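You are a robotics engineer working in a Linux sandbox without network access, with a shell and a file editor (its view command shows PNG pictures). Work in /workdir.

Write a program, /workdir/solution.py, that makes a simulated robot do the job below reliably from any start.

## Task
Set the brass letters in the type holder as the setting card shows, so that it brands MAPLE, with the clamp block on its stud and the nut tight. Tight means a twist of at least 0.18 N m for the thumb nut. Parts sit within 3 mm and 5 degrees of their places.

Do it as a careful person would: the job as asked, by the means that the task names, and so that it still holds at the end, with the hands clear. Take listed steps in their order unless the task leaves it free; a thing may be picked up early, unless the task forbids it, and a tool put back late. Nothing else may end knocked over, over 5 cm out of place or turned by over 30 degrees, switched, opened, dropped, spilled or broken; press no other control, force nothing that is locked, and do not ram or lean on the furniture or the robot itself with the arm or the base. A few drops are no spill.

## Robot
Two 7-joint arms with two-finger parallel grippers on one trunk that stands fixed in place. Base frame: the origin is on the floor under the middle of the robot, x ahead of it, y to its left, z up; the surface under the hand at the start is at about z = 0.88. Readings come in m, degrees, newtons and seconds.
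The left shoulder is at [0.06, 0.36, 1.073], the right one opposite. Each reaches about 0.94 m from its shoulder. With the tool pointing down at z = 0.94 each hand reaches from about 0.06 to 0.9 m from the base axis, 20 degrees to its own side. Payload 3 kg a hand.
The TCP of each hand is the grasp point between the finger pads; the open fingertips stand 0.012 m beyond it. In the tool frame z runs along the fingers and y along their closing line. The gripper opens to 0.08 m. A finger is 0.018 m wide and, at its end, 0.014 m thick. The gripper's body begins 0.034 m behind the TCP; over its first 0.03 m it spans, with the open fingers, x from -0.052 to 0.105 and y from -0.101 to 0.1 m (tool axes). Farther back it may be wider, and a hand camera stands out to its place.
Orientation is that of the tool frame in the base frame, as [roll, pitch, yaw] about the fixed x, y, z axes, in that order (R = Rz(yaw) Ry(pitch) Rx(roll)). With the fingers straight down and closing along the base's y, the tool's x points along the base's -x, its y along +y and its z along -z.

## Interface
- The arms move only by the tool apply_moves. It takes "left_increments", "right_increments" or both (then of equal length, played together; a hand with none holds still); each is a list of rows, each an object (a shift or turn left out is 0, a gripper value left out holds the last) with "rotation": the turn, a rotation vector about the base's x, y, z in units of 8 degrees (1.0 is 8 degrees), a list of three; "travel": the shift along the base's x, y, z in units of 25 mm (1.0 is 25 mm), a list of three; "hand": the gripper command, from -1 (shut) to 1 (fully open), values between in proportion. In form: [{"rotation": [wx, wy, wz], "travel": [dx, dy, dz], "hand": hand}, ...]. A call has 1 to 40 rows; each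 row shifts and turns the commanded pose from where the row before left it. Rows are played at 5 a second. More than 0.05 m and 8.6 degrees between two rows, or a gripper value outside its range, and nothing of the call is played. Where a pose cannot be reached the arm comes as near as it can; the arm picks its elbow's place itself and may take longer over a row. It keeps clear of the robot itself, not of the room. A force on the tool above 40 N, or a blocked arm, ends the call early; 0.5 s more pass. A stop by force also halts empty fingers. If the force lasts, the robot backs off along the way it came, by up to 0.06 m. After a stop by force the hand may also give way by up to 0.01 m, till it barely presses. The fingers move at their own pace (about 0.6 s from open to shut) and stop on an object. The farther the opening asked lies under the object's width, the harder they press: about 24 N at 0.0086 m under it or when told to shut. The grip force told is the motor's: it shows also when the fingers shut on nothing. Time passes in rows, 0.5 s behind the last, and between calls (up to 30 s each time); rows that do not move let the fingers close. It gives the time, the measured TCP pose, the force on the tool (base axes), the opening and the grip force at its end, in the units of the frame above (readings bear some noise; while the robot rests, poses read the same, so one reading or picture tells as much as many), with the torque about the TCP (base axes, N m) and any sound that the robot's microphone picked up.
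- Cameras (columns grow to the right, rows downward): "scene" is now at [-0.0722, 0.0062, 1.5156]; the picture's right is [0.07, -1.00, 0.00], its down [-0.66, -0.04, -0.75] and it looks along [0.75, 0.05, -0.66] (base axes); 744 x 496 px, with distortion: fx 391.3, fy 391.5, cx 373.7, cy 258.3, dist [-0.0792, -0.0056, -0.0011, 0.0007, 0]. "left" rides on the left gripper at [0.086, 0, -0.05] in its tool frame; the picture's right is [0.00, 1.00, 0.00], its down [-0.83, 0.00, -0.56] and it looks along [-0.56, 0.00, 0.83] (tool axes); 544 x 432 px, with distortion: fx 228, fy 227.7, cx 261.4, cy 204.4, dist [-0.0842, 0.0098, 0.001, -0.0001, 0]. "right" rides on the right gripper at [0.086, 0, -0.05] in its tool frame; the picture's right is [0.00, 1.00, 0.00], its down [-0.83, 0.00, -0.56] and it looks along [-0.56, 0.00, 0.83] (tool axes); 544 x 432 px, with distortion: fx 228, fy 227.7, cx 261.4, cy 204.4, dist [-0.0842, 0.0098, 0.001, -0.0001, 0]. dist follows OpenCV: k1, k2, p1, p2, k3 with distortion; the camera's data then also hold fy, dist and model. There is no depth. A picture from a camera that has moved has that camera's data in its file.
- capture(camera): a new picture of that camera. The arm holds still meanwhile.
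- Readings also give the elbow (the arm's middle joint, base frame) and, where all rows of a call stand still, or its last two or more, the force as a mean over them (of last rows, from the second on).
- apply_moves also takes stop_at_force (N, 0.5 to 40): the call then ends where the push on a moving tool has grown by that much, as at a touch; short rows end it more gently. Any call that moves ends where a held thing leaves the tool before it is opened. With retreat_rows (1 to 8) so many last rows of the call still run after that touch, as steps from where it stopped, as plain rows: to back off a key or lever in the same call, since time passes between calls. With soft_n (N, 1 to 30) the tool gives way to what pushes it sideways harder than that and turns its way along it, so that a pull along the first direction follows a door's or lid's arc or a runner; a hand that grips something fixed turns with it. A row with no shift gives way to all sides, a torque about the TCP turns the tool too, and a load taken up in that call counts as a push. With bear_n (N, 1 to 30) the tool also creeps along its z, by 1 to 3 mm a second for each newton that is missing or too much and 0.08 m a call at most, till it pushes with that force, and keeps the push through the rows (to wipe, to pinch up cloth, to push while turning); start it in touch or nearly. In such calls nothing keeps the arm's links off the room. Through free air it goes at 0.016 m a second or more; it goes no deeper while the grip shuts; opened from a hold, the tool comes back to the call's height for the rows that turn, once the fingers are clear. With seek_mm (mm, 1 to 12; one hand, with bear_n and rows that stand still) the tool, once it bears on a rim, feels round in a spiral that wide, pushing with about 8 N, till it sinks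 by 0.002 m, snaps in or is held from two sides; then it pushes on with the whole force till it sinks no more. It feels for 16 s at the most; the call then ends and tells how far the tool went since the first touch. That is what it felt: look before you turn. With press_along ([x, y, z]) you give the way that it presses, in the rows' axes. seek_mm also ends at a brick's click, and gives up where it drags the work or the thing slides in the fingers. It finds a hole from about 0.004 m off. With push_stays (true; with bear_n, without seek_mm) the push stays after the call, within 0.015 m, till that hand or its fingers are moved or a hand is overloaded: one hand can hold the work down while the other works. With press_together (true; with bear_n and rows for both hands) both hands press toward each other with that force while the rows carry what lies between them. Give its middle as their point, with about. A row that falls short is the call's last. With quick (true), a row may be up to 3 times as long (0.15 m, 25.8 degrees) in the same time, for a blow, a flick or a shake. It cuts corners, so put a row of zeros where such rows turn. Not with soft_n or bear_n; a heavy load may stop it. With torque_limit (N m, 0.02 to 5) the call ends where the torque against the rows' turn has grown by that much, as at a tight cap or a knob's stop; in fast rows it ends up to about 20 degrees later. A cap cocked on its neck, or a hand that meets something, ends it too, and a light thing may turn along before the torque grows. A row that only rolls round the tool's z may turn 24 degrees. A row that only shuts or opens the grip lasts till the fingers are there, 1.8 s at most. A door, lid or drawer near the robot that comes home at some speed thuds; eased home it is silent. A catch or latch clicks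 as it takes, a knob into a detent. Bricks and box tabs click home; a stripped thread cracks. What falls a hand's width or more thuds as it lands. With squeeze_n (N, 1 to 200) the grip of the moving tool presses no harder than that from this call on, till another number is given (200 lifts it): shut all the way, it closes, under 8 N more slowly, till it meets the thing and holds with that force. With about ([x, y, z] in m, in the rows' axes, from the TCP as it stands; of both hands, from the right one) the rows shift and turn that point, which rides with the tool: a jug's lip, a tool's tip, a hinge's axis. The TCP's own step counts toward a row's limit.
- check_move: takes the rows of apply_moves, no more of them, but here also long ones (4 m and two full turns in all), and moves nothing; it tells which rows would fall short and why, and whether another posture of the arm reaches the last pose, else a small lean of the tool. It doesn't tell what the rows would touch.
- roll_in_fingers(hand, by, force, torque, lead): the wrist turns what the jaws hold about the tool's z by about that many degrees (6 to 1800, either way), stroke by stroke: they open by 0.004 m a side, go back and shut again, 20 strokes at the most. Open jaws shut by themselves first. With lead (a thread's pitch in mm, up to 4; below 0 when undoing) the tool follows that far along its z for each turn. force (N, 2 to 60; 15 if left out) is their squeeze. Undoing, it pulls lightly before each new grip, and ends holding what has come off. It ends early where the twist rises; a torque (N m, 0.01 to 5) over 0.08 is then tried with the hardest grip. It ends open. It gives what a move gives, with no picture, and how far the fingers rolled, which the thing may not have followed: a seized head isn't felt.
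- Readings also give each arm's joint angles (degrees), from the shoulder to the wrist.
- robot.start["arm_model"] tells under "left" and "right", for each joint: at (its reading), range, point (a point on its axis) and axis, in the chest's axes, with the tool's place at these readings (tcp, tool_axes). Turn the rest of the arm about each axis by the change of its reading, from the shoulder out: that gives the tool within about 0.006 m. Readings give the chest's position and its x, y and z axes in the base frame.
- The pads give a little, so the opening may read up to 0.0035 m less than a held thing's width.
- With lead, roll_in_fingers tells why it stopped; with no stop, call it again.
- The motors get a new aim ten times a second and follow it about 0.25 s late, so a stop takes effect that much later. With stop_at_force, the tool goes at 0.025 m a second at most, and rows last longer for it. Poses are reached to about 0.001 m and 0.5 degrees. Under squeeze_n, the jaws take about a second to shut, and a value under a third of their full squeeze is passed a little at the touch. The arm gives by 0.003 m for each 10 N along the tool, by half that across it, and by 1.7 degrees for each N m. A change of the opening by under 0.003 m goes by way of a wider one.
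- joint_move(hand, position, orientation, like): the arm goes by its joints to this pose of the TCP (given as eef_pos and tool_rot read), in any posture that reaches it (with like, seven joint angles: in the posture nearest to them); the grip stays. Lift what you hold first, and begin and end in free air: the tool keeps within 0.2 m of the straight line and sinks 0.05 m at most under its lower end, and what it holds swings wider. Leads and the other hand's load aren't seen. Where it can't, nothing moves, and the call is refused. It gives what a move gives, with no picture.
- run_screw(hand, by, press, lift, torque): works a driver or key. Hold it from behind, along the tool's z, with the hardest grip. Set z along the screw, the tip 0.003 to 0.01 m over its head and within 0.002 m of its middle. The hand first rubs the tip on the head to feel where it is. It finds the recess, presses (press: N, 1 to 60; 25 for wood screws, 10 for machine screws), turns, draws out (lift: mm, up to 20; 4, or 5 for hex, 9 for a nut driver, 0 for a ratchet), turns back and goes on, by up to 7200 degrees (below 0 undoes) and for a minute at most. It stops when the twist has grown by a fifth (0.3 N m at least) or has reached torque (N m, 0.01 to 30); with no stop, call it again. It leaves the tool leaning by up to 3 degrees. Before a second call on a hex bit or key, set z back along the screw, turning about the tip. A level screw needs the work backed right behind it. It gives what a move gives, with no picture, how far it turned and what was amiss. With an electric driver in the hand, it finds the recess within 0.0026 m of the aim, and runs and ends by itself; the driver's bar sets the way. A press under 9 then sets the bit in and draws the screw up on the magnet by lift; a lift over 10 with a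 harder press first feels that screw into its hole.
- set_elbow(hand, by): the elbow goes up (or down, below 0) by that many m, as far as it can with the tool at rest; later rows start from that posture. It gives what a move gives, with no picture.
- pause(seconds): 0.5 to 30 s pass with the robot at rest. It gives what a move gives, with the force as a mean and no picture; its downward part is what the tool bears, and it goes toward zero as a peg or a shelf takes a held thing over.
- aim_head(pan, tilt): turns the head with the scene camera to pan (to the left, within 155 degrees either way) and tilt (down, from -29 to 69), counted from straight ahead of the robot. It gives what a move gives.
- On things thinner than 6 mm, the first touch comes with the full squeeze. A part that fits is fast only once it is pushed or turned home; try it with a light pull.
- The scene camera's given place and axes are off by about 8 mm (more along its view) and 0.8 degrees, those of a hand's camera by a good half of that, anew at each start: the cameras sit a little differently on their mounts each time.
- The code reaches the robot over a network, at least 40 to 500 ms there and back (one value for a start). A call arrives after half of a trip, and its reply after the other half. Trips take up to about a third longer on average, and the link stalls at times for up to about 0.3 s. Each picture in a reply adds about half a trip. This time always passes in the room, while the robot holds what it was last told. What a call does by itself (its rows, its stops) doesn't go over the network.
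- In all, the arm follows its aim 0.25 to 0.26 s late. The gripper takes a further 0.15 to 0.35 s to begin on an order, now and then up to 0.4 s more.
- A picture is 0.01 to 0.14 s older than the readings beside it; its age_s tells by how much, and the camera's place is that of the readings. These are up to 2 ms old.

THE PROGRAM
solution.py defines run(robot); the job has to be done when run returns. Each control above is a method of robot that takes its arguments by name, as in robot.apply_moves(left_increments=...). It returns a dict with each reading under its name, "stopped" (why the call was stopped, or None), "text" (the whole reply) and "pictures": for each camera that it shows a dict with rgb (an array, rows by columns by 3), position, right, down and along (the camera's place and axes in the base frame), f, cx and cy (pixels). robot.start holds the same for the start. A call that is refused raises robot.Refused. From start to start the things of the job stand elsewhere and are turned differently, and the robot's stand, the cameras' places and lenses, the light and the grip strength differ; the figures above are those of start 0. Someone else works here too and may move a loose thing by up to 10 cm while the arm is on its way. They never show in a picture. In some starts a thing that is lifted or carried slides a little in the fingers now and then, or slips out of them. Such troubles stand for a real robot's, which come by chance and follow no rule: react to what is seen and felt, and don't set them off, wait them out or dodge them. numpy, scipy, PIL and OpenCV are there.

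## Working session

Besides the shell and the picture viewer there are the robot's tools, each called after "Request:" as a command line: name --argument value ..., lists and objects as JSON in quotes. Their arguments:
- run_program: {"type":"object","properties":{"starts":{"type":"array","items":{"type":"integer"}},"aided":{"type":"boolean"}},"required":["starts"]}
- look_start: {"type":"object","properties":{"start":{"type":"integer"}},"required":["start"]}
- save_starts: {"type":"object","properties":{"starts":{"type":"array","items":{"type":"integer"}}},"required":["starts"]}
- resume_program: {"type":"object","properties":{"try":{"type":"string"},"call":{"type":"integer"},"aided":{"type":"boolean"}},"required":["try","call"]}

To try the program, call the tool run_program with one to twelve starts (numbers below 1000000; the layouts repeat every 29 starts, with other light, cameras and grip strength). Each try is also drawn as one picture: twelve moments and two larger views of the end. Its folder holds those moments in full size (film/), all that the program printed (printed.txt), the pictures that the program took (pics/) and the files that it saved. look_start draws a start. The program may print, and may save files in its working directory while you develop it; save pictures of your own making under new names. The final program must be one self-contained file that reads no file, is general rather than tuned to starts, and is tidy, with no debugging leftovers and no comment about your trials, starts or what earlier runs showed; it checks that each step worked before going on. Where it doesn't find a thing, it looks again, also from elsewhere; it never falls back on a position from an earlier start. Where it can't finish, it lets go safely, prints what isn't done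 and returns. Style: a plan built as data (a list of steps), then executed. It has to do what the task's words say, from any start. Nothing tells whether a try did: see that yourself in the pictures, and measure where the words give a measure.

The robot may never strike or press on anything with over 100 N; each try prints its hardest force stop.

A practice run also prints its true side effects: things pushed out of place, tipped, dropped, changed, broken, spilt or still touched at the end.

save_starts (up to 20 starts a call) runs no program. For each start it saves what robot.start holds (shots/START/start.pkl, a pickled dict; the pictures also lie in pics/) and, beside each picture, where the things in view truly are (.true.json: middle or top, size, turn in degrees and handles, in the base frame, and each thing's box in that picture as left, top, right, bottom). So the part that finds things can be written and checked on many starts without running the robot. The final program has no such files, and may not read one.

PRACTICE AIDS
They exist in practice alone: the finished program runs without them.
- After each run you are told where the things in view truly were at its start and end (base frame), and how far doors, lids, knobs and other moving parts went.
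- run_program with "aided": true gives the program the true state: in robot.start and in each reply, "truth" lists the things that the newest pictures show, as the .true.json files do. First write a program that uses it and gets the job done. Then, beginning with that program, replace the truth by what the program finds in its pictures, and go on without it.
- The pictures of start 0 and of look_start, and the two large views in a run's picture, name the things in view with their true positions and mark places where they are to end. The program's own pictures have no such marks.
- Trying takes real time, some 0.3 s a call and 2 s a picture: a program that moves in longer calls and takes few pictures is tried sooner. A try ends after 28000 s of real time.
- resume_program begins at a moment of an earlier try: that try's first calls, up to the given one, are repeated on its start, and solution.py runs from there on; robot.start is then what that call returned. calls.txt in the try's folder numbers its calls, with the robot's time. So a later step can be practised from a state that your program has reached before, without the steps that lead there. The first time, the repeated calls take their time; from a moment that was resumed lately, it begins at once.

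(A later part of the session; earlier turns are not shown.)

```bash
cd /workdir; cat src/c_*.py
```

```text
# ---------------------------------------------------------------- finding things in pictures

CUE = dict(holder="brass", board="wood", card="brass", vice="blue", scale="steel", clamp="steel",
           nut="iron", block="brass", **dict.fromkeys(WIDTH, "brass"))
LETTER_SURE, PART_SURE, BLOCK_SURE, STRAY_SURE = .75, .45, .58, .5     # least scores of a fit that is believed
CARD_FRAME = np.array([(x, y, z) for x in (-.07, .07) for y, z in ((-.037, .011), (-.014, .034))])


def coloured(thing):
    """The corners of that convex part of a thing which has the colour of its cue."""
    body = thing.body()
    if thing.name in ("clamp", "nut"):
        body = body[body[:, 2] > 0]
    special = dict(holder=corners(CHANNEL), card=CARD_FRAME, vice=body * [1, 1, .55])
    return special.get(thing.name, body)


def contrast(thing, views, images, reach):
    """The step of the cue across a thing's outline, at points all round it; NaN where hidden."""
    solid, steps = thing.to_base(coloured(thing)), []
    for view, image in zip(views, images):
        ring = view.outline(solid)
        ring = np.vstack([ring, ring[:1]])
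        way = np.r_[0, np.cumsum(np.hypot(*np.diff(ring, axis=0).T))]
        even = np.linspace(0, way[-1], 120 if thing.size[0] < .1 else 360, endpoint=False)
        ring = np.c_[np.interp(even, way, ring[:, 0]), np.interp(even, way, ring[:, 1])]
        along = np.roll(ring, -1, 0) - np.roll(ring, 1, 0)
        outward = along[:, ::-1] * [1, -1] / (np.hypot(*along.T)[:, None] + 1e-9)
        offsets = np.array([-1, -.6, -.25, .25, .6, 1]) * reach
        values = read(image, ring[:, None] + outward[:, None] * offsets[:, None])
        steps.append(values[:, :3].mean(1) - values[:, 3:].mean(1))
    return np.concatenate(steps)


def climb(score, steps):
    """The changes, of about the size of the steps, that make a score greatest."""
    count = len(steps)
    best = minimize(lambda x: -score(x * steps), np.zeros(count), method="Nelder-Mead", options=dict(
        initial_simplex=np.vstack([np.zeros(count), np.eye(count)]) - 1 / (count + 1),
        xatol=.02, fatol=1e-3, maxfev=90 * count))
    return best.x * steps


def fit_outline(thing, views, without=(), reaches=(6, 2), vary=Thing.shifted, steps=None):
    """Move a thing till its outline lies on the edges of its colour, from coarse to fine."""
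    images = [view.cue(CUE[thing.name], without) for view in views]
    steps = np.array(steps or (.0006, .0006, .07 / thing.size[0]))
    for reach in reaches:
        def score(change):
            return np.nansum(contrast(vary(thing, *change), views, images, reach)) / 120
        thing = vary(thing, *climb(lambda c: score(c) - 2e-4 * np.sum((c / steps) ** 2), steps * reach))
    seen = contrast(thing, views, images, 3)
    return replace(thing, score=float(np.nansum(seen) / max(np.isfinite(seen).sum(), .35 * len(seen))),
                   sight=min(view.sight(thing.middle) for view in views))


def mosaic(views, images, points):
    """The mean of the images at points, over the views that show them; NaN where none does."""
    values = np.array([view.sample(image, points) for view, image in zip(views, images)])
    count = np.isfinite(values).sum(0)
    return np.where(count, np.nansum(values, 0) / np.maximum(count, 1), np.nan).astype(np.float32)


def patches(name, views, centre, radius, count, without=()):
    """Rough poses at which the pictures hold a patch of that thing's colour, size and shape."""
    part = coloured(Thing(name, np.zeros(3), 0))
    middle, extent = (part.min(0) + part.max(0)) / 2, np.ptp(part, axis=0)[:2]
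    step = .004 if extent[0] > .1 else .002
    inner = tuple(int(e / step) | 1 for e in extent)
    outer = tuple(n + 6 for n in inner)
    share = np.prod(inner) / np.prod(outer)
    images = [view.cue(CUE[name], without) for view in views]
    found = []
    for yaw in [0] if name == "nut" else range(0, 180, 5 if extent[0] > .1 else 15):
        points = lattice(np.r_[centre[:2], TABLE + middle[2]], yaw, radius, radius, step)
        level = np.nan_to_num(mosaic(views, images, points), nan=.15)
        level = cv2.morphologyEx(level, cv2.MORPH_CLOSE, disc(4 if name == "card" else 2))
        inside = cv2.blur(level, inner)
        score = inside - (cv2.blur(level, outer) - share * inside) / (1 - share)
        peaks = (score == cv2.dilate(score, disc(5))) & (score > .25)
        found += [Thing(name, np.r_[point[:2], TABLE], yaw, score=float(value))
                  for point, value in zip(points[peaks], score[peaks]) if span(point, centre) < radius]
    best = []
    for thing in sorted(found, key=lambda t: -t.score):
        if len(best) < count and all(span(thing.foot, b.foot) > extent[0] / 2 for b in best):
            best.append(thing)
    return best


def facing(thing):
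    """A thing that looks the same both ways round, turned so that its y leads away from the robot."""
    return thing if thing.axes[:, 1] @ thing.foot > 0 else replace(thing, yaw=wrap(thing.yaw + 180))


def darkness(thing, views, rows):
    """How dark grey the pictures show the darkest of some rows of points of a thing."""
    values = mosaic(views, [view.cues["iron"] for view in views], thing.to_base(rows))
    return float(np.nan_to_num(values).mean(1).max())


def find_holder(views, centre, radius):
    """The brass channel with the dark base along its sides, or None."""
    ledges = [[(x, y, BASE) for x in np.linspace(-.07, .07, 15)] for y in (-.028, .028)]
    fits = [fit_outline(facing(rough), views) for rough in patches("holder", views, centre, radius, 6)]
    fits = [replace(fit, score=min(fit.score, darkness(fit, views, ledges))) for fit in fits]
    return max((fit for fit in fits if fit.score > .4), key=lambda t: t.score, default=None)


def stud_ahead(holder, views):
    """The holder turned so that its x points to the end of the channel where the stud stands."""
    def stud(h):
        head = lattice(h.to_base([STUD, 0, STUD_TOP - .003]), h.yaw, .002, .002, .001)
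        return 1 - np.nan_to_num(mosaic(views, [v.cues["brass"] for v in views], head), nan=1).mean()
    return max((holder, replace(holder, yaw=wrap(holder.yaw + 180))), key=stud)


def find_fixture(name, views, holder):
    """The board, the card, the vice or the scale near the holder, or None."""
    printed_nut = [[(x, -.0255, .0225) for x in np.linspace(.041, .053, 5)]]
    fits = []
    for rough in patches(name, views, holder.foot, .42, 6 if name == "card" else 2, holder.solids()):
        rough = rough if np.cos(np.radians(rough.yaw - holder.yaw)) > 0 else rough.shifted(0, 0, 180)
        rough = rough.shifted(0, -coloured(rough)[:, 1].mean())
        fit = fit_outline(rough, views, holder.solids(), (12, 6, 3))
        if fit.score > .25 and (name != "card" or darkness(fit, views, printed_nut) > .3):
            fits.append(fit)
    return max(fits, key=lambda t: t.score, default=None)


@lru_cache(None)
def glyph(letter, step):
    """A letter's face as the pictures show it: 1 on the brass, 0 on the strokes."""
    fine = 1e-4
    half = np.array([round((size / 2 - .001) / step) for size in (WIDTH[letter], DEPTH)])
    scale = round(step / fine)
    image = np.full((2 * half[::-1] + 1) * scale, 255, np.uint8)
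    for stroke in STROKES[letter]:
        line = np.array(stroke) * [WIDTH[letter] / 2 - .0035, .0075] / fine + (half + .5) * scale - .5
        cv2.polylines(image, [np.int32(np.round(line))], False, 0, 27)
    image = cv2.GaussianBlur(np.float32(image) / 255, (0, 0), 5)
    return cv2.resize(image, tuple(2 * half + 1), interpolation=cv2.INTER_AREA)


def face_points(letter, step=.0005):
    rows, columns = glyph(letter.name, step).shape
    return letter.to_base(lattice(up(BODY + RELIEF / 2), 0, columns // 2 * step, rows // 2 * step, step))


def likeness(letter, view):
    """How well the picture shows this letter's face at its pose, from -1 to 1."""
    seen, model = view.sample(view.cues["light"], face_points(letter)), glyph(letter.name, .0005)
    shown = np.isfinite(seen)
    if shown.mean() < .7:
        return 0.
    seen, model = seen[shown] - seen[shown].mean(), model[shown] - model[shown].mean()
    return float(seen @ model / (np.linalg.norm(seen) * np.linalg.norm(model) + 1e-9))


def fit_face(letter, view, vary=Thing.shifted, steps=(.001, .001, 4)):
    letter = vary(letter, *climb(lambda c: likeness(vary(letter, *c), view), np.array(steps)))
    brass = view.sample(view.cues["brass"], face_points(letter))[glyph(letter.name, .0005) > .9]
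    score = likeness(letter, view) * min(1., 2 * float(np.nan_to_num(brass, nan=.5).mean()))
    return replace(letter, score=score, sight=view.sight(letter.middle))


def read_faces(view, foot, radius, names=tuple(WIDTH)):
    """The standing letters that fit best within a radius of this foot."""
    step, tries = .0008, {}
    for yaw in range(0, 360, 10):
        points = lattice(foot + up(BODY + RELIEF / 2), yaw, radius + .011, radius + .011, step)
        seen = np.nan_to_num(view.sample(view.cues["light"], points), nan=.8)
        for name in names:
            model = glyph(name, step)
            _, score, _, (column, row) = cv2.minMaxLoc(cv2.matchTemplate(seen, model, cv2.TM_CCOEFF_NORMED))
            if name not in tries or score > tries[name].score:
                at = points[row + model.shape[0] // 2, column + model.shape[1] // 2]
                tries[name] = Thing(name, np.r_[at[:2], foot[2]], wrap(yaw), score=score)
    best = sorted(tries.values(), key=lambda t: -t.score)[:3]
    return [fit_face(letter, view) for letter in best if letter.score > max(.6, best[0].score - .12)]


def stands_out(letter, view, brass):
    """Whether the brass ends where this letter's body ends, as far as that is to be seen."""
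    steps = contrast(letter, [view], [brass], 3)
    return np.nansum(steps) >= .3 * np.isfinite(steps).sum()


def resized(block, dx, dy, dyaw, *growth):
    size = np.array(block.size) + np.r_[growth, np.zeros(3 - len(growth))]
    return replace(block.shifted(dx, dy, dyaw), size=tuple(np.clip(size, .014, .028)))


def fit_block(foot, views, without):
    """The brass box of about a letter's size that fits the pictures best near this foot."""
    rough = [fit_outline(Thing("block", foot, yaw, (.022, .021, .020)), views, without, (5,))
             for yaw in (0, 30, 60)]
    steps = (.0006, .0006, 3, .001, .001) + (.001,) * (len(views) > 1)
    return fit_outline(max(rough, key=lambda t: t.score), views, without, (4, 2), resized, steps)


def engraving(block, views):
    """The share of black strokes on the side at a block's x; None where no view shows that side."""
    x, y, z = block.size
    side = block.to_base([[(x / 2 + .001, across, high) for across in np.linspace(.003 - y / 2, y / 2 - .003, 15)]
                          for high in np.linspace(.003, z - .003, 15)])

    def frontal(view):
        line = view.origin - block.middle
        return line @ block.axes[:, 0] / np.linalg.norm(line)

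    view = max(views, key=frontal)
    ink = view.sample(view.cues["ink"], side)
    return float(ink.mean()) if frontal(view) > .33 and np.isfinite(ink).all() else None


def turned_to_face(block, views):
    """The block with its x pointing to the side to be turned up, where the views tell which: the side
    that bears its face or, if it stands on its face, a narrow one."""
    x, y, z = block.size
    ways = [replace(block, yaw=wrap(block.yaw + 90 * k), size=(y, x, z) if k % 2 else (x, y, z), face=True)
            for k in range(4)]
    ways = [(engraving(way, views), way) for way in ways if way.size[0] > max(x, y) - .0035]
    seen = [(share, way) for share, way in ways if share is not None and share > .18]
    unseen = [way for share, way in ways if share is None]
    if block.score < BLOCK_SURE:
        return block
    if seen or len(unseen) == 1 and z < BODY - .001:
        way = max(seen, key=lambda pair: pair[0])[1] if seen else unseen[0]
        return replace(way, size=(BODY, *way.size[1:]))
    return max((way for _, way in ways), key=lambda way: way.size[0]) if z > BODY - .001 else block


def brass_spots(view, without):
    """The middles of the letter-sized brass patches in a view, the richest in colour first."""
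    points = lattice(np.r_[view.origin[:2], TABLE + .018], 0, .3, .3, .002)
    brass, rich = (cv2.GaussianBlur(np.nan_to_num(view.sample(view.cue(name, without), points)), (0, 0), 3.5)
                   for name in ("brass", "rich"))
    level = brass + .3 * rich
    peaks = np.argwhere((level == cv2.dilate(level, disc(4))) & (brass > .4) & (rich > .08))
    return [points[r, c] for r, c in sorted(peaks, key=lambda peak: -rich[tuple(peak)])]


def hole_depth(part, view):
    """How much darker than its rim the hole of the clamp block or the nut is, from 0 to 1."""
    hole = np.array([CLAMP_HOLE if part.name == "clamp" else 0, 0, part.size[2]])
    ring = np.array([heading(angle) for angle in range(0, 360, 20)])
    rings = part.to_base(hole + ring * np.array([.0012, .0024, .0044, .006])[:, None, None])
    light = np.nan_to_num(view.sample(view.cues["light"], rings), nan=1)
    return float(1 - light[:2].mean() / light[2:].mean())


def fit_part(part, view, without=()):
    """The clamp block or the nut fitted to the picture; the score counts its outline and its hole."""
    part = fit_outline(part, [view], without, (5, 2))
    if part.name == "nut":
        part = part.shifted(*climb(lambda c: hole_depth(part.shifted(*c), view), np.array([.002, .002])))
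    else:
        part = max((part, part.shifted(0, 0, 180)), key=lambda t: hole_depth(t, view))
    return replace(part, yaw=wrap(part.yaw), score=min(part.score, 2 * hole_depth(part, view)))


def refit(thing, view, without=()):
    """A letter, the clamp block or the nut fitted anew near its pose; None if it is not there."""
    if thing.name in WIDTH:
        fit = fit_face(thing, view)
        if fit.score < LETTER_SURE:
            fit = max([fit] + read_faces(view, thing.foot, .012, [thing.name]), key=lambda t: t.score)
        return fit if fit.score > LETTER_SURE else None
    fit = fit_part(thing, view, without)
    return fit if fit.score > .6 * PART_SURE else None


def wireframe(name):
    """Points on a part's edges, from its middle; the edges' directions; and the normals of the faces at them."""
    half, axes = np.array(SIZE[name]) / 2, np.eye(3)
    if name == "nut":
        rows = [((heading(angle) + up(side)) * half, heading(angle + 90), heading(angle), up(side))
                for angle in range(0, 360, 15) for side in (-1, 1)]
    else:
        rows = [((a * share + b * m + c * n) * half, a, b * m, c * n)
                for a, b, c in (np.roll(axes, k, 0) for k in range(3))
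                for m, n, share in product((-1, 1), (-1, 1), (-.8, -.3, .3, .8))]
    return np.array(rows).transpose(1, 0, 2)


def edge_match(name, middles, turns, views, slopes, relief):
    """For many poses of a part, how well the pictures show its edges and its colour, from 0 to 1."""
    offsets, along, *normals = wireframe(name)[:, None] @ turns.as_matrix().transpose(0, 2, 1)
    points = middles[:, None] + offsets
    bare = relief.top(points, .002) < points[..., 2] + .002
    edges, count, colour = 0, 0, []
    for view, slope in zip(views, slopes):
        lines = view.origin - points
        shown = bare & (np.maximum(*((lines * normal).sum(-1) for normal in normals)) > 0)
        pixels = view.project(points)
        way = view.project(points + .001 * along) - pixels
        way /= np.linalg.norm(way, axis=-1, keepdims=True) + 1e-9
        right, down = np.split(np.nan_to_num(read(slope, pixels)), 2, -1)
        across, lengthwise = (np.linalg.norm(right * x + down * y, axis=-1)
                              for x, y in ((way[..., 1:], -way[..., :1]), (way[..., :1], way[..., 1:])))
        edges += (np.clip(across - lengthwise, 0, 1) * shown).sum(1)
        count += shown.sum(1)
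        top = middles[:, None] + .5 * offsets[:, ::4] + up(.003)
        colour.append(np.nan_to_num(view.sample(tint(name, view), top), nan=.5).mean(1))
    return edges / np.maximum(count, 20 * len(views)) * np.sqrt(np.mean(colour, 0))


def tint(name, view):
    """Where a picture has the colours of a part, seen from any side."""
    return sum(view.cues[cue] for cue in ((CUE[name], "ink") if name in WIDTH else ("iron", "steel"))).clip(0, 1)


def find_tumbled(name, views, centre, relief):
    """A part that lies near a point in any pose, as the level box round it; its faces along y are upright."""
    random, half = np.random.default_rng(0), np.array(SIZE[name]) / 2
    cloud = np.vstack([wireframe(name)[0], Thing(name, -up(half[2]), 0).solids()[0].clip(-half, half)]) * .88

    def resting(points, turns):
        middles = points * [1, 1, 0]
        return middles + np.outer(relief.rise(middles[:, None] + cloud @ turns.as_matrix().transpose(0, 2, 1), 0)
                                  + .0012, up(1))

    spots = lattice(centre, 0, .075, .075, .002).reshape(-1, 3)
    spots[:, 2] = relief.top(spots) + half.min()
    spots = spots[mosaic(views, [tint(name, view) for view in views], spots[None])[0] > .6]
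    if not len(spots):
        return None
    count = min(60000, 150 * len(spots))
    leans = random.uniform(0, 90, count) * random.integers(0, 2, count)
    turns = (Rotation.from_euler("yz", np.c_[leans, random.uniform(0, 360, count)], degrees=True)
             * Rotation.create_group("O")[random.integers(0, 24, count)])
    middles = resting(random.choice(spots, count), turns)
    for blur, keep, spread in ((2.5, 400, .002), (2, 200, .0015), (1.5, 100, .001), (1, 50, .0007), (1, 50, .0004), (1, 1, 0)):
        slopes = [view.slopes(blur) * blur / .06 for view in views]
        scores = np.concatenate([edge_match(name, middles[k:k + 4000], turns[k:k + 4000], views, slopes, relief)
                                 for k in range(0, len(middles), 4000)])
        scores -= 50 * np.maximum(0, abs(middles - resting(middles, turns))[:, 2] - .002)
        best = np.repeat(np.argsort(-scores)[:keep], 4000 // keep)
        middles = middles[best] + random.normal(0, spread, (len(best), 3))
        turns = Rotation.from_rotvec(random.normal(0, 60 * spread, (len(best), 3))) * turns[best]
    axes = turns[0].as_matrix()
    side = np.cross(axes[:, 2], up(1)) if name == "nut" else axes[:, np.argmin(abs(axes[2]) - 5 * half)]
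    box = Thing("stray", middles[0], bearing(side) - 90, score=scores.max(), size=(0, 0, 0))
    size = np.ptp(box.to_own(middles[0] + turns[0].apply(cloud / .88)), axis=0)
    return replace(box, foot=middles[0] - up(size[2] / 2), size=tuple(size), face=name not in WIDTH and abs(axes[2, 2]) < .4)


def camera_error(views):
    """The shift and turn of a hand's camera that make its views of the bench top's grain agree."""
    sift, marks = cv2.SIFT_create(contrastThreshold=.008), []
    for view in views:
        middle = view.through(view.origin + view.axes @ [0, -.2, 1], TABLE)
        points = lattice(middle, 0, .24, .24, .0008)
        level = view.sample(view.cues["light"], points)
        shown = cv2.erode(np.uint8(np.isfinite(level)), disc(6))
        found, looks = sift.detectAndCompute(np.uint8(np.clip(np.nan_to_num(level, nan=1) * 180, 0, 255)), shown)
        if len(found) > 10:
            at = points[0, 0] + np.array([(*mark.pt, 0) for mark in found]) * .0008
            marks.append((view, at, view.rays(view.project(at)), looks))
    pairs = []
    for (view_a, at_a, rays_a, looks_a), (view_b, at_b, rays_b, looks_b) in combinations(marks, 2):
        same = np.array([(m.queryIdx, m.trainIdx) for m, n in cv2.BFMatcher().knnMatch(looks_a, looks_b, k=2)
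                         if m.distance < .7 * n.distance and span(at_a[m.queryIdx], at_b[m.trainIdx]) < .025])
        if len(same) > 5:
            pairs.append((view_a, rays_a[same[:, 0]], view_b, rays_b[same[:, 1]]))
    if len(pairs) < 4:
        raise Mishap("the hand's camera finds too little of the bench top again")

    def gaps(error):
        twist = Rotation.from_rotvec(error[3:]).as_matrix()

        def hit(view, rays):
            origin, lines = view.origin + view.axes @ error[:3], rays @ (view.axes @ twist).T
            return origin[:2] + lines[:, :2] * (TABLE - origin[2]) / lines[:, 2:]
        return np.concatenate([(hit(*pair[:2]) - hit(*pair[2:])).ravel() for pair in pairs]) * 1000

    error = np.zeros(6)
    for scale in (2, .7, .3):
        error = least_squares(gaps, error, loss="cauchy", f_scale=scale, x_scale=1e-3).x
    if np.median(abs(gaps(error))) > 1 or np.linalg.norm(error[:3]) > .02:
        raise Mishap("the views of the hand's camera do not agree")
    return error
```

```bash
cd /workdir; cat src/d_*.py src/e_*.py
```

```text
# ---------------------------------------------------------------- what is known of the bench

MARGINS = (.008, .005, .003, .0015, .0005)      # grades of sideways clearance
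CLOSE = .2                                      # the sight of a close look


class Relief:
    """The heights of things over the bench top, on a millimetre grid."""
    HALF = 520

    def __init__(self, centre, things):
        self.corner = centre[:2] - self.HALF * .001
        self.heights = np.zeros((2 * self.HALF, 2 * self.HALF), np.float32)
        self.grown = {0: self.heights}
        for solid in sorted(solids_of(things), key=lambda s: s[:, 2].max()):
            ring = cv2.convexHull(np.int32((solid[:, :2] - self.corner) * 16000))
            cv2.fillConvexPoly(self.heights, ring, float(solid[:, 2].max() - TABLE), shift=4)

    def cells(self, points):
        cell = np.clip(np.rint((points[..., :2] - self.corner) * 1000).astype(int), 0, 2 * self.HALF - 1)
        return cell[..., 1], cell[..., 0]

    def top(self, points, margin=0.):
        """The highest level within a margin of each point."""
        radius = int(margin * 1000)
        if radius not in self.grown:
            self.grown[radius] = cv2.dilate(self.heights, disc(radius))
        return TABLE + self.grown[radius][self.cells(points)]

    def rise(self, points, margin):
        """How far a cloud of points (the last axis but one) has to rise to be clear."""
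        return (self.top(points, margin) - points[..., 2]).max(-1)

    def clearance(self, points):
        """The widest of the margins that a cloud of points keeps; 0 where it touches something."""
        best = np.zeros(points.shape[:-2])
        for margin in MARGINS[::-1]:
            best = np.where(self.rise(points, margin) < -.0012, margin, best)
        return best


class Bench:
    """The holder, the things that are to be left alone, and the loose parts as last seen."""

    def __init__(self, holder):
        self.holder = holder
        self.fixtures = []
        self.loose = []
        self.seated = {}            # the name of each part in the holder, and its x there
        self.bare = np.zeros((1, 1), np.float32)
        self.ground = np.zeros((1, 1, 3))

    def place(self, name, x):
        """A part as it sits in the holder at that x."""
        return Thing(name, self.holder.to_base([x, 0, RAIL if name == "nut" else FLOOR]), self.holder.yaw)

    def standing(self):
        return [self.holder] + self.fixtures + [self.place(name, x) for name, x in self.seated.items()]

    def relief(self, *but, wary=True, more=()):
        """All but some loose parts.  Wary, it takes the back of the bench to be full of other work."""
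        things = self.standing() + [t for t in self.loose if all(span(t.foot, b.foot) > .008 for b in but)]
        board = next((t for t in self.fixtures if t.name == "board"), self.holder.shifted(0, .115))
        back = [Thing("back", board.to_base([0, start + .2, 0]), board.yaw, (1., .4, height))
                for start, height in ((.075, .012), (.22, .1))]
        return Relief(self.holder.foot, things + back * wary + list(more))

    def named(self, name):
        return next((thing for thing in self.loose if thing.name == name), None)

    def forget(self, thing):
        self.loose = [t for t in self.loose if span(t.foot, thing.foot) > .008 and not t.name == thing.name != "block"]

    def at_home(self, thing, slack):
        """Whether a part is at its place in the holder."""
        x, y, _ = self.holder.to_own(thing.foot)
        return max(abs(x - HOME[thing.name]), abs(y)) < slack and abs(wrap(thing.yaw - self.holder.yaw)) < 5

    def brass(self, but=None):
        """The solids that look like brass in a picture."""
        things = [t for t in self.standing()[1:] + self.loose
                  if t is not but and (t.name == "card" or t.name in WIDTH)]
        return [self.holder.to_base(corners(CHANNEL))] + solids_of(things)

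    def grey(self):
        """The solids that could pass for the clamp block or the nut."""
        return solids_of(t for t in self.standing() if t.name != "board")

    def follow_holder(self, view, ends):
        """Fit the holder anew, lengthwise too if the view shows its ends; tells whether it is there."""
        fit = fit_outline(self.holder, [view], solids_of(self.standing()[1 + len(self.fixtures):] + self.loose),
                          vary=lambda holder, dx, dy, dyaw: holder.shifted(dx * ends, dy, dyaw))
        if fit.score > .45:
            self.holder = fit
        return fit.score > .45

    def map_fixtures(self, views):
        """Find the large things round the holder."""
        found = [find_fixture(name, views, self.holder) for name in ("board", "card", "vice", "scale")]
        self.fixtures = [thing for thing in found if thing]
        self.ground = lattice(self.holder.foot, self.holder.yaw, .4, .3, .002)
        self.bare = np.zeros(self.ground.shape[:2], np.float32)

    def feet(self, view, point, height, relief):
        """Where a thing can stand if the view shows this point of it, that high over its foot."""
        feet = []
        for level in TABLE + np.array([0, SIZE["board"][2], BASE]):
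            foot = view.through(point, level + height) - up(height)
            if (abs(relief.top(lattice(foot, 0, .006, .006, .006)) - level) < .001).any():
                feet.append(foot)
        return feet

    def spot(self, view):
        """The loose parts that a view shows."""
        relief = Relief(self.holder.foot, self.standing())
        known = [self.holder.to_base(corners(CHANNEL))] + solids_of(
            t for t in self.standing()[1:] if t.name != "board")

        def rests(thing):
            under = relief.top(lattice(thing.foot, thing.yaw, .005, .005, .005))
            return max(abs(under[1, 1] - thing.foot[2]), under.max() - thing.foot[2]) < .001

        def best(tries, least):
            return max((t for t in tries if t.score > least and rests(t)), key=lambda t: t.score, default=None)

        found, brass = [], view.cue("brass", known)
        for point in brass_spots(view, known):
            if all(span(point, thing.middle) > .015 for thing in found):
                letter = best((letter for foot in self.feet(view, point, .018, relief)
                               for letter in read_faces(view, foot, .009)
                               if stands_out(letter, view, brass)), LETTER_SURE)
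                found += [letter] if letter else []
        known += solids_of(found)
        for point in brass_spots(view, known):
            if all(span(point, thing.middle) > .015 for thing in found):
                block = best((fit_block(foot, [view], known) for foot in self.feet(view, point, .012, relief)),
                             BLOCK_SURE)
                found += [block] if block and view.shows(block) else []
        for name in ("clamp", "nut"):
            if name not in self.seated:
                height = SIZE[name][2]
                part = best((fit_part(replace(rough, foot=foot), view, self.grey())
                             for rough in patches(name, [view], view.origin, .3, 3, self.grey())
                             for foot in self.feet(view, rough.foot + up(height), height, relief)), PART_SURE)
                found += [part] if part and view.shows(part) else []
        return [thing for thing in found if thing.name not in self.seated and thing.sight < .55]

    def gone(self, thing, view):
        """Whether the view shows the place of a loose part, and nothing of its colour there."""
        top = lattice(thing.foot + up(thing.size[2]), thing.yaw, .009, .009, .0015)
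        cover = [solid for t in self.standing()[1:] if t.name != "board" for solid in t.solids()]
        colour = view.sample(view.cue(CUE[thing.name], cover), top)
        return view.sight(thing.middle) < .55 and np.isfinite(colour).all() and colour.mean() < .25

    def update(self, view):
        """Take in what a view shows; a poorer sight of an unmoved part does not replace a better one."""
        def newer(new, old):
            if (new.name == "block") != (old.name == "block"):
                return old.name == "block" or new.sight < min(CLOSE, old.sight + .02)
            return new.sight < max(old.sight, CLOSE) or span(new.foot, old.foot) > .012

        self.loose = [thing for thing in self.loose if not self.gone(thing, view)]
        for new in self.spot(view):
            rivals = [old for old in self.loose
                      if span(old.foot, new.foot) < .014 or old.name == new.name != "block"]
            if all(newer(new, old) for old in rivals):
                self.loose = [thing for thing in self.loose if thing not in rivals] + [new]
        self.bare = np.fmax(self.bare, view.sample(view.cues["bare"], self.ground))

    def inside(self, points):
        """How far points lie within the ring of the things that stand on the bench, and so from its edges."""
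        footprints = np.vstack([t.to_base(t.body()) for t in [self.holder] + self.fixtures])
        ring = cv2.convexHull(np.float32(footprints[:, :2]))
        return np.array([cv2.pointPolygonTest(ring, tuple(point[:2]), True) for point in points])

    def hazard(self, points, relief):
        """How bad it is to let a part fall over each of these points; 0 over the clear bench top."""
        under = relief.top(points, .008) - TABLE
        return np.maximum((under > .01) * (1 + 20 * under), 2 * ramp(self.inside(points), .01, -.03))

    def free_spots(self, relief):
        """Bare places among the things that stand on the bench, and the room round each."""
        free = (cv2.blur(self.bare, (3, 3)) > .4) & (relief.top(self.ground) < TABLE + .001)
        rooms = cv2.distanceTransform(np.uint8(free), cv2.DIST_L2, 5)[::6, ::6].ravel() * .002
        points = self.ground[::6, ::6].reshape(-1, 3)
        good = (rooms > .021) & (self.inside(points) > .008)
        return points[good], rooms[good]

# ---------------------------------------------------------------- the hand and the arm

HAND = [(-.023, .023, -.103, .103, -.064, -.032), (-.033, .033, -.103, .103, -.100, -.060),
        (-.055, -.020, -.023, .023, -.100, -.046), (.067, .108, -.024, .024, -.090, -.039),
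        (.020, .080, -.020, .020, -.110, -.070), (-.052, .052, -.052, .052, -.200, -.100)]
LENS = np.array([.086, 0, -.05])    # the hand's camera in the tool's frame
PAD, TIP = .0035, .012              # the middle of the pads and the fingertips, along the tool's z
WIDE, SQUEEZE = .08, 40
HIGH = .2                           # over everything that stands at the front of the bench


def finger_boxes(opening):
    return [(-half, half, *sorted((side * opening / 2, side * (opening / 2 + thick))), z0, z1)
            for side in (-1, 1) for half, thick, z0, z1 in
            ((.009, .0145, -.005, .012), (.010, .020, -.015, -.005), (.011, .027, -.034, -.015))]


def finger_solids(opening):
    """What of the hand shows in its own camera, in the tool's frame."""
    palm = (-.020, .021, -.100, .100, -.050, -.034)
    return [corners(box) for box in finger_boxes(opening) + [palm]]


def skin(box, step):
    """Points all over the faces of a box."""
    low, high = np.array(box[0::2]), np.array(box[1::2])
    grid = np.array(list(product(*(np.linspace(a, b, 2 + int((b - a) / step)) for a, b in zip(low, high)))))
    return grid[(np.isclose(grid, low) | np.isclose(grid, high)).any(1)]


@lru_cache(None)
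def hand_skin(opening, fingers=True):
    return np.vstack([skin(box, .012) for box in HAND] + [skin(box, .005) for box in finger_boxes(opening) * fingers])


@dataclass
class Pose:
    """A pose of the tool with a level closing line.  At yaw 0 the fingers close along the base's y
    and the camera is on the robot's side; a tilt about the closing line lifts the camera."""
    point: np.ndarray
    yaw: float
    tilt: float = 0.

    @property
    def axes(self):
        (c, s, _), (ct, st, _) = heading(self.yaw), heading(self.tilt)
        return np.array([[-c * ct, -s, -c * st], [-s * ct, c, -s * st], [st, 0, -ct]])

    def to_base(self, points):
        return points @ self.axes.T + self.point

    def to_own(self, points):
        return (points - self.point) @ self.axes

    def moved(self, shift):
        return replace(self, point=self.point + shift)

    def at_least(self, z):
        return self.moved(up(max(0., z - self.point[2])))

    def toward(self, other, share):
        return Pose(*(a + (b - a) * share for a, b in
                      ((self.point, other.point), (self.yaw, other.yaw), (self.tilt, other.tilt))))

    def carried(self, start, end):
        """This pose as it goes along with a thing that moves from one place to another."""
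        return Pose(end.to_base(start.to_own(self.point)), self.yaw + wrap(end.yaw - start.yaw), self.tilt)


def viewpoint(point, yaw, ahead, height, tilt):
    """The pose that puts the hand's camera so high over the bench and that far short of a point,
    or farther where the tilt makes it look ahead."""
    ahead -= height * np.tan(np.radians(tilt))
    pose = Pose(np.r_[point[:2], TABLE + height] - ahead * heading(yaw), yaw, tilt)
    return pose.moved(-pose.axes @ LENS)


def between(start, end, step, angle):
    """Even steps from one pose to another, the last pose included."""
    count = max(1, np.linalg.norm(end.point - start.point) / step,
                np.hypot(end.yaw - start.yaw, end.tilt - start.tilt) / angle)
    return [start.toward(end, share) for share in np.linspace(0, 1, int(np.ceil(count)) + 1)[1:]]


class Arm:
    """One arm.  `pose` is where its next move counts from, `origin` where its last one began, and `load`
    the grasp of what it holds."""

    def __init__(self, robot, side):
        self.robot, self.side, self.sign = robot, side, 1 if side == "left" else -1
        self.reply = robot.start
        self.shoulder = np.add(robot.start["chest position"], robot.start["arm_model"][side]["point"][1])
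        view = View(robot.start["pictures"][side])
        self.lever = (view.origin - self.reading("eef_pos")) @ view.axes
        self.camera_error, self.other = np.zeros(6), None
        self.opening, self.load, self.parked = WIDE, None, False
        self.take_measured()
        self.origin = self.pose.point

    def reading(self, name):
        return np.array(self.reply[f"{self.side}_{name}"], float)

    @property
    def width(self):
        return float(self.reading("gripper_width"))

    def measured(self):
        point = self.reading("eef_pos")
        axes = Rotation.from_euler("xyz", self.reading("tool_rot"), degrees=True).as_matrix()
        wound = bearing(point - self.shoulder) + self.sign * self.reading("joint angles")[6]
        yaw = wound + wrap(bearing(axes[:, 1]) - 90 - wound)
        return Pose(point, yaw, np.degrees(np.arctan2(axes[2, 0], -axes[2, 2]))), axes

    def take_measured(self):
        """After a stop the robot counts on from where it is."""
        self.pose, self.axes = self.measured()

    # What the arm can reach.

    def wound(self, pose):
        """The same pose, with its yaw counted within the turn that the wrist allows."""
        middle = bearing(pose.point - self.shoulder) - self.sign * 45
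        return replace(pose, yaw=middle + wrap(pose.yaw - middle))

    def wrist(self, pose):
        along = pose.axes[:, 2]
        inward = np.cross(heading(bearing(pose.point - self.shoulder) + 90), along)
        return pose.point - .207 * along + .088 * inward / np.linalg.norm(inward)

    def strain(self, pose):
        """0 for an easy pose, 1 at the edge of the arm's reach or of the wrist's turn."""
        distance = np.linalg.norm(self.wrist(pose) - self.shoulder)
        winding = abs(wrap(pose.yaw - bearing(pose.point - self.shoulder) + self.sign * 45))
        return max(0., (distance - .63) / .08, (.34 - distance) / .1, (winding - 125) / 32)

    def rows(self, poses, step, angle):
        rows, last, axes = [], self.pose, self.axes
        for goal in poses:
            for pose in between(last, goal, step, angle):
                turn = Rotation.from_matrix(pose.axes @ axes.T).as_rotvec(degrees=True)
                rows.append(dict(travel=((pose.point - last.point) / .025).tolist(), rotation=(turn / 8).tolist()))
                last, axes = pose, pose.axes
        return rows

    def reaches(self, poses):
        self.other.park()
        try:
            reply = self.robot.check_move(**{self.side + "_increments": self.rows(poses, .2, 45)})
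        except self.robot.Refused:
            return False
        return "fall short" not in reply["text"]

    # Moves.

    def play(self, rows, **options):
        """Play rows; tells why the robot stopped, if it did."""
        for first in range(0, len(rows), 40):
            self.reply = self.robot.apply_moves(**{self.side + "_increments": rows[first:first + 40]}, **options)
            if self.reply["stopped"] or "out of reach" in self.reply["text"]:
                self.take_measured()
                return self.reply["stopped"] or "a pose was out of reach"
        return None

    def attempt(self, poses, step, opening=None, **options):
        rows = self.rows(poses, step, 7.5) + [{}, {}]
        if opening is not None:
            self.opening, rows[0]["hand"] = opening, opening / WIDE * 2 - 1
        self.parked, self.origin = False, self.pose.point
        stopped = self.play(rows, **options)
        if not stopped:
            error = self.reading("eef_pos") - poses[-1].point
            self.pose = poses[-1].moved(error / 2)          # about half of such an error stays from move to move
            self.axes = self.pose.axes
            if np.linalg.norm(error) > .012:
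                self.take_measured()
                stopped = "it did not get where it was sent"
        if self.load and not self.load.fits(self.width):
            raise Mishap(f"the {self.load.thing.name} has left the fingers")
        return stopped

    def go(self, *poses, step=.03, opening=None):
        stopped = self.attempt(poses, step, opening)
        if stopped:
            raise Mishap(f"the {self.side} arm stopped: {stopped}")

    def feel(self, pose, force, step=.002):
        """Move slowly to a pose or to the first touch; tells how far from the pose that came."""
        touched = self.attempt([pose], step, stop_at_force=force)
        return float(np.linalg.norm(self.reading("eef_pos") - pose.point)) if touched else 0.

    def press(self, force, radius):
        """Press down; with a radius, feel round that far for the opening that the held part belongs in."""
        self.play([{}] * 8, bear_n=force, **dict(seek_mm=radius) if radius else {})
        self.take_measured()

    def roll(self, angle, torque):
        """Screw down the nut between the fingers, which end open; tells whether the twist was reached."""
        self.load = None
        self.reply = self.robot.roll_in_fingers(hand=self.side, by=angle, force=SQUEEZE, torque=torque, lead=PITCH)
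        self.take_measured()
        self.opening = self.width
        return "torque asked for" in (self.reply["stopped"] or "")

    def centre(self, point):
        """Take out what the joints' friction leaves of a sideways error."""
        for _ in range(3):
            error = (point - self.reading("eef_pos")) * [1, 1, 0]
            if np.linalg.norm(error) < .0004:
                break
            self.go(self.pose.moved(.8 * error))

    def lift(self, height, step=.01):
        self.go(self.pose.moved(up(height)), step=step)

    def set_fingers(self, opening):
        self.opening = opening
        self.play([dict(hand=opening / WIDE * 2 - 1), {}, {}], squeeze_n=SQUEEZE)

    def shape(self, load=None, opening=None):
        """Points all over the hand and what it holds, in the tool's frame."""
        load = load or self.load
        if load:
            return np.vstack([hand_skin(round(load.width, 3)), load.skin()])
        return hand_skin(round(max(self.opening, opening or 0), 3))

    def route(self, goal, aside, relief, shape, step):
        """The way to a pose that swings so far aside and goes no higher than the things on it call for."""
        line = goal.point - self.pose.point
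        bends = [self.pose.moved(.15 * line + aside), goal.moved(aside - .15 * line)] * bool(aside.any())
        keys = [self.pose, *bends, goal]
        poses = [self.pose] + [pose for a, b in zip(keys, keys[1:]) for pose in between(a, b, .45 * step, 3.6)]
        needed = np.array([pose.point[2] + max(0., relief.rise(pose.to_base(shape), .008) + .01) for pose in poses])
        if self.parked:
            needed = np.maximum(needed, [TABLE + min(HIGH, span(pose.point, goal.point)) for pose in poses])
        apart = abs(np.arange(len(poses)) - np.arange(len(poses))[:, None])
        heights = (needed - .45 * step * np.maximum(apart - 2, 0)).max(1)
        poses = [pose.at_least(z) for pose, z in zip(poses, heights)]
        return poses[:-1:2] + [poses[-1], goal]

    def travel(self, goal, bench, opening=None):
        """Go to a pose by an easy way; a part is carried over the clear bench top rather than over things."""
        self.other.park()
        relief, shape, step = bench.relief(), self.shape(opening=opening), .02 if self.load else .03

        def cost(poses):
            points = np.array([pose.point for pose in [self.pose] + poses])
            weights = 1 + 3 * bench.hazard(points[1:], relief) * bool(self.load)
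            strain = max(map(self.strain, poses))
            return np.linalg.norm(np.diff(points, axis=0), axis=1) @ weights + max(0., strain - .8)

        asides = [np.zeros(3)] + [size * heading(angle) for size in (.06, .13) for angle in range(0, 360, 45)]
        routes = [self.route(goal, asides[0], relief, shape, step)]
        if self.load or max(map(self.strain, routes[0])) > .8:
            routes += [self.route(goal, aside, relief, shape, step) for aside in asides[1:]]
        routes.sort(key=cost)
        first, *rest = next((poses for poses in routes[:5] if self.reaches(poses[:-2:len(poses) // 12 + 1] + poses[-2:])),
                            routes[0])
        if first.point[2] > self.pose.point[2] + .001:
            self.go(first, step=.015)
        self.go(*rest, step=step * 1.3, opening=opening)

    def park(self):
        if not self.parked:
            rest = Pose(np.array([.30, self.sign * .58, TABLE + .29]), 0.)
            self.go(self.pose.at_least(TABLE + HIGH), rest)
            self.parked = True

    def snap(self, show_load=False):
        """A picture from the hand, with the camera's place put right."""
        picture = self.robot.capture(camera=self.side)["pictures"][self.side]
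        pose, _ = self.measured()
        hidden = finger_solids(self.width) + ([self.load.skin()] if self.load and not show_load else [])
        view = View(picture, [pose.to_base(solid) for solid in hidden])
        view.origin = pose.point + view.axes @ self.lever
        view.correct(self.camera_error)
        return view
```

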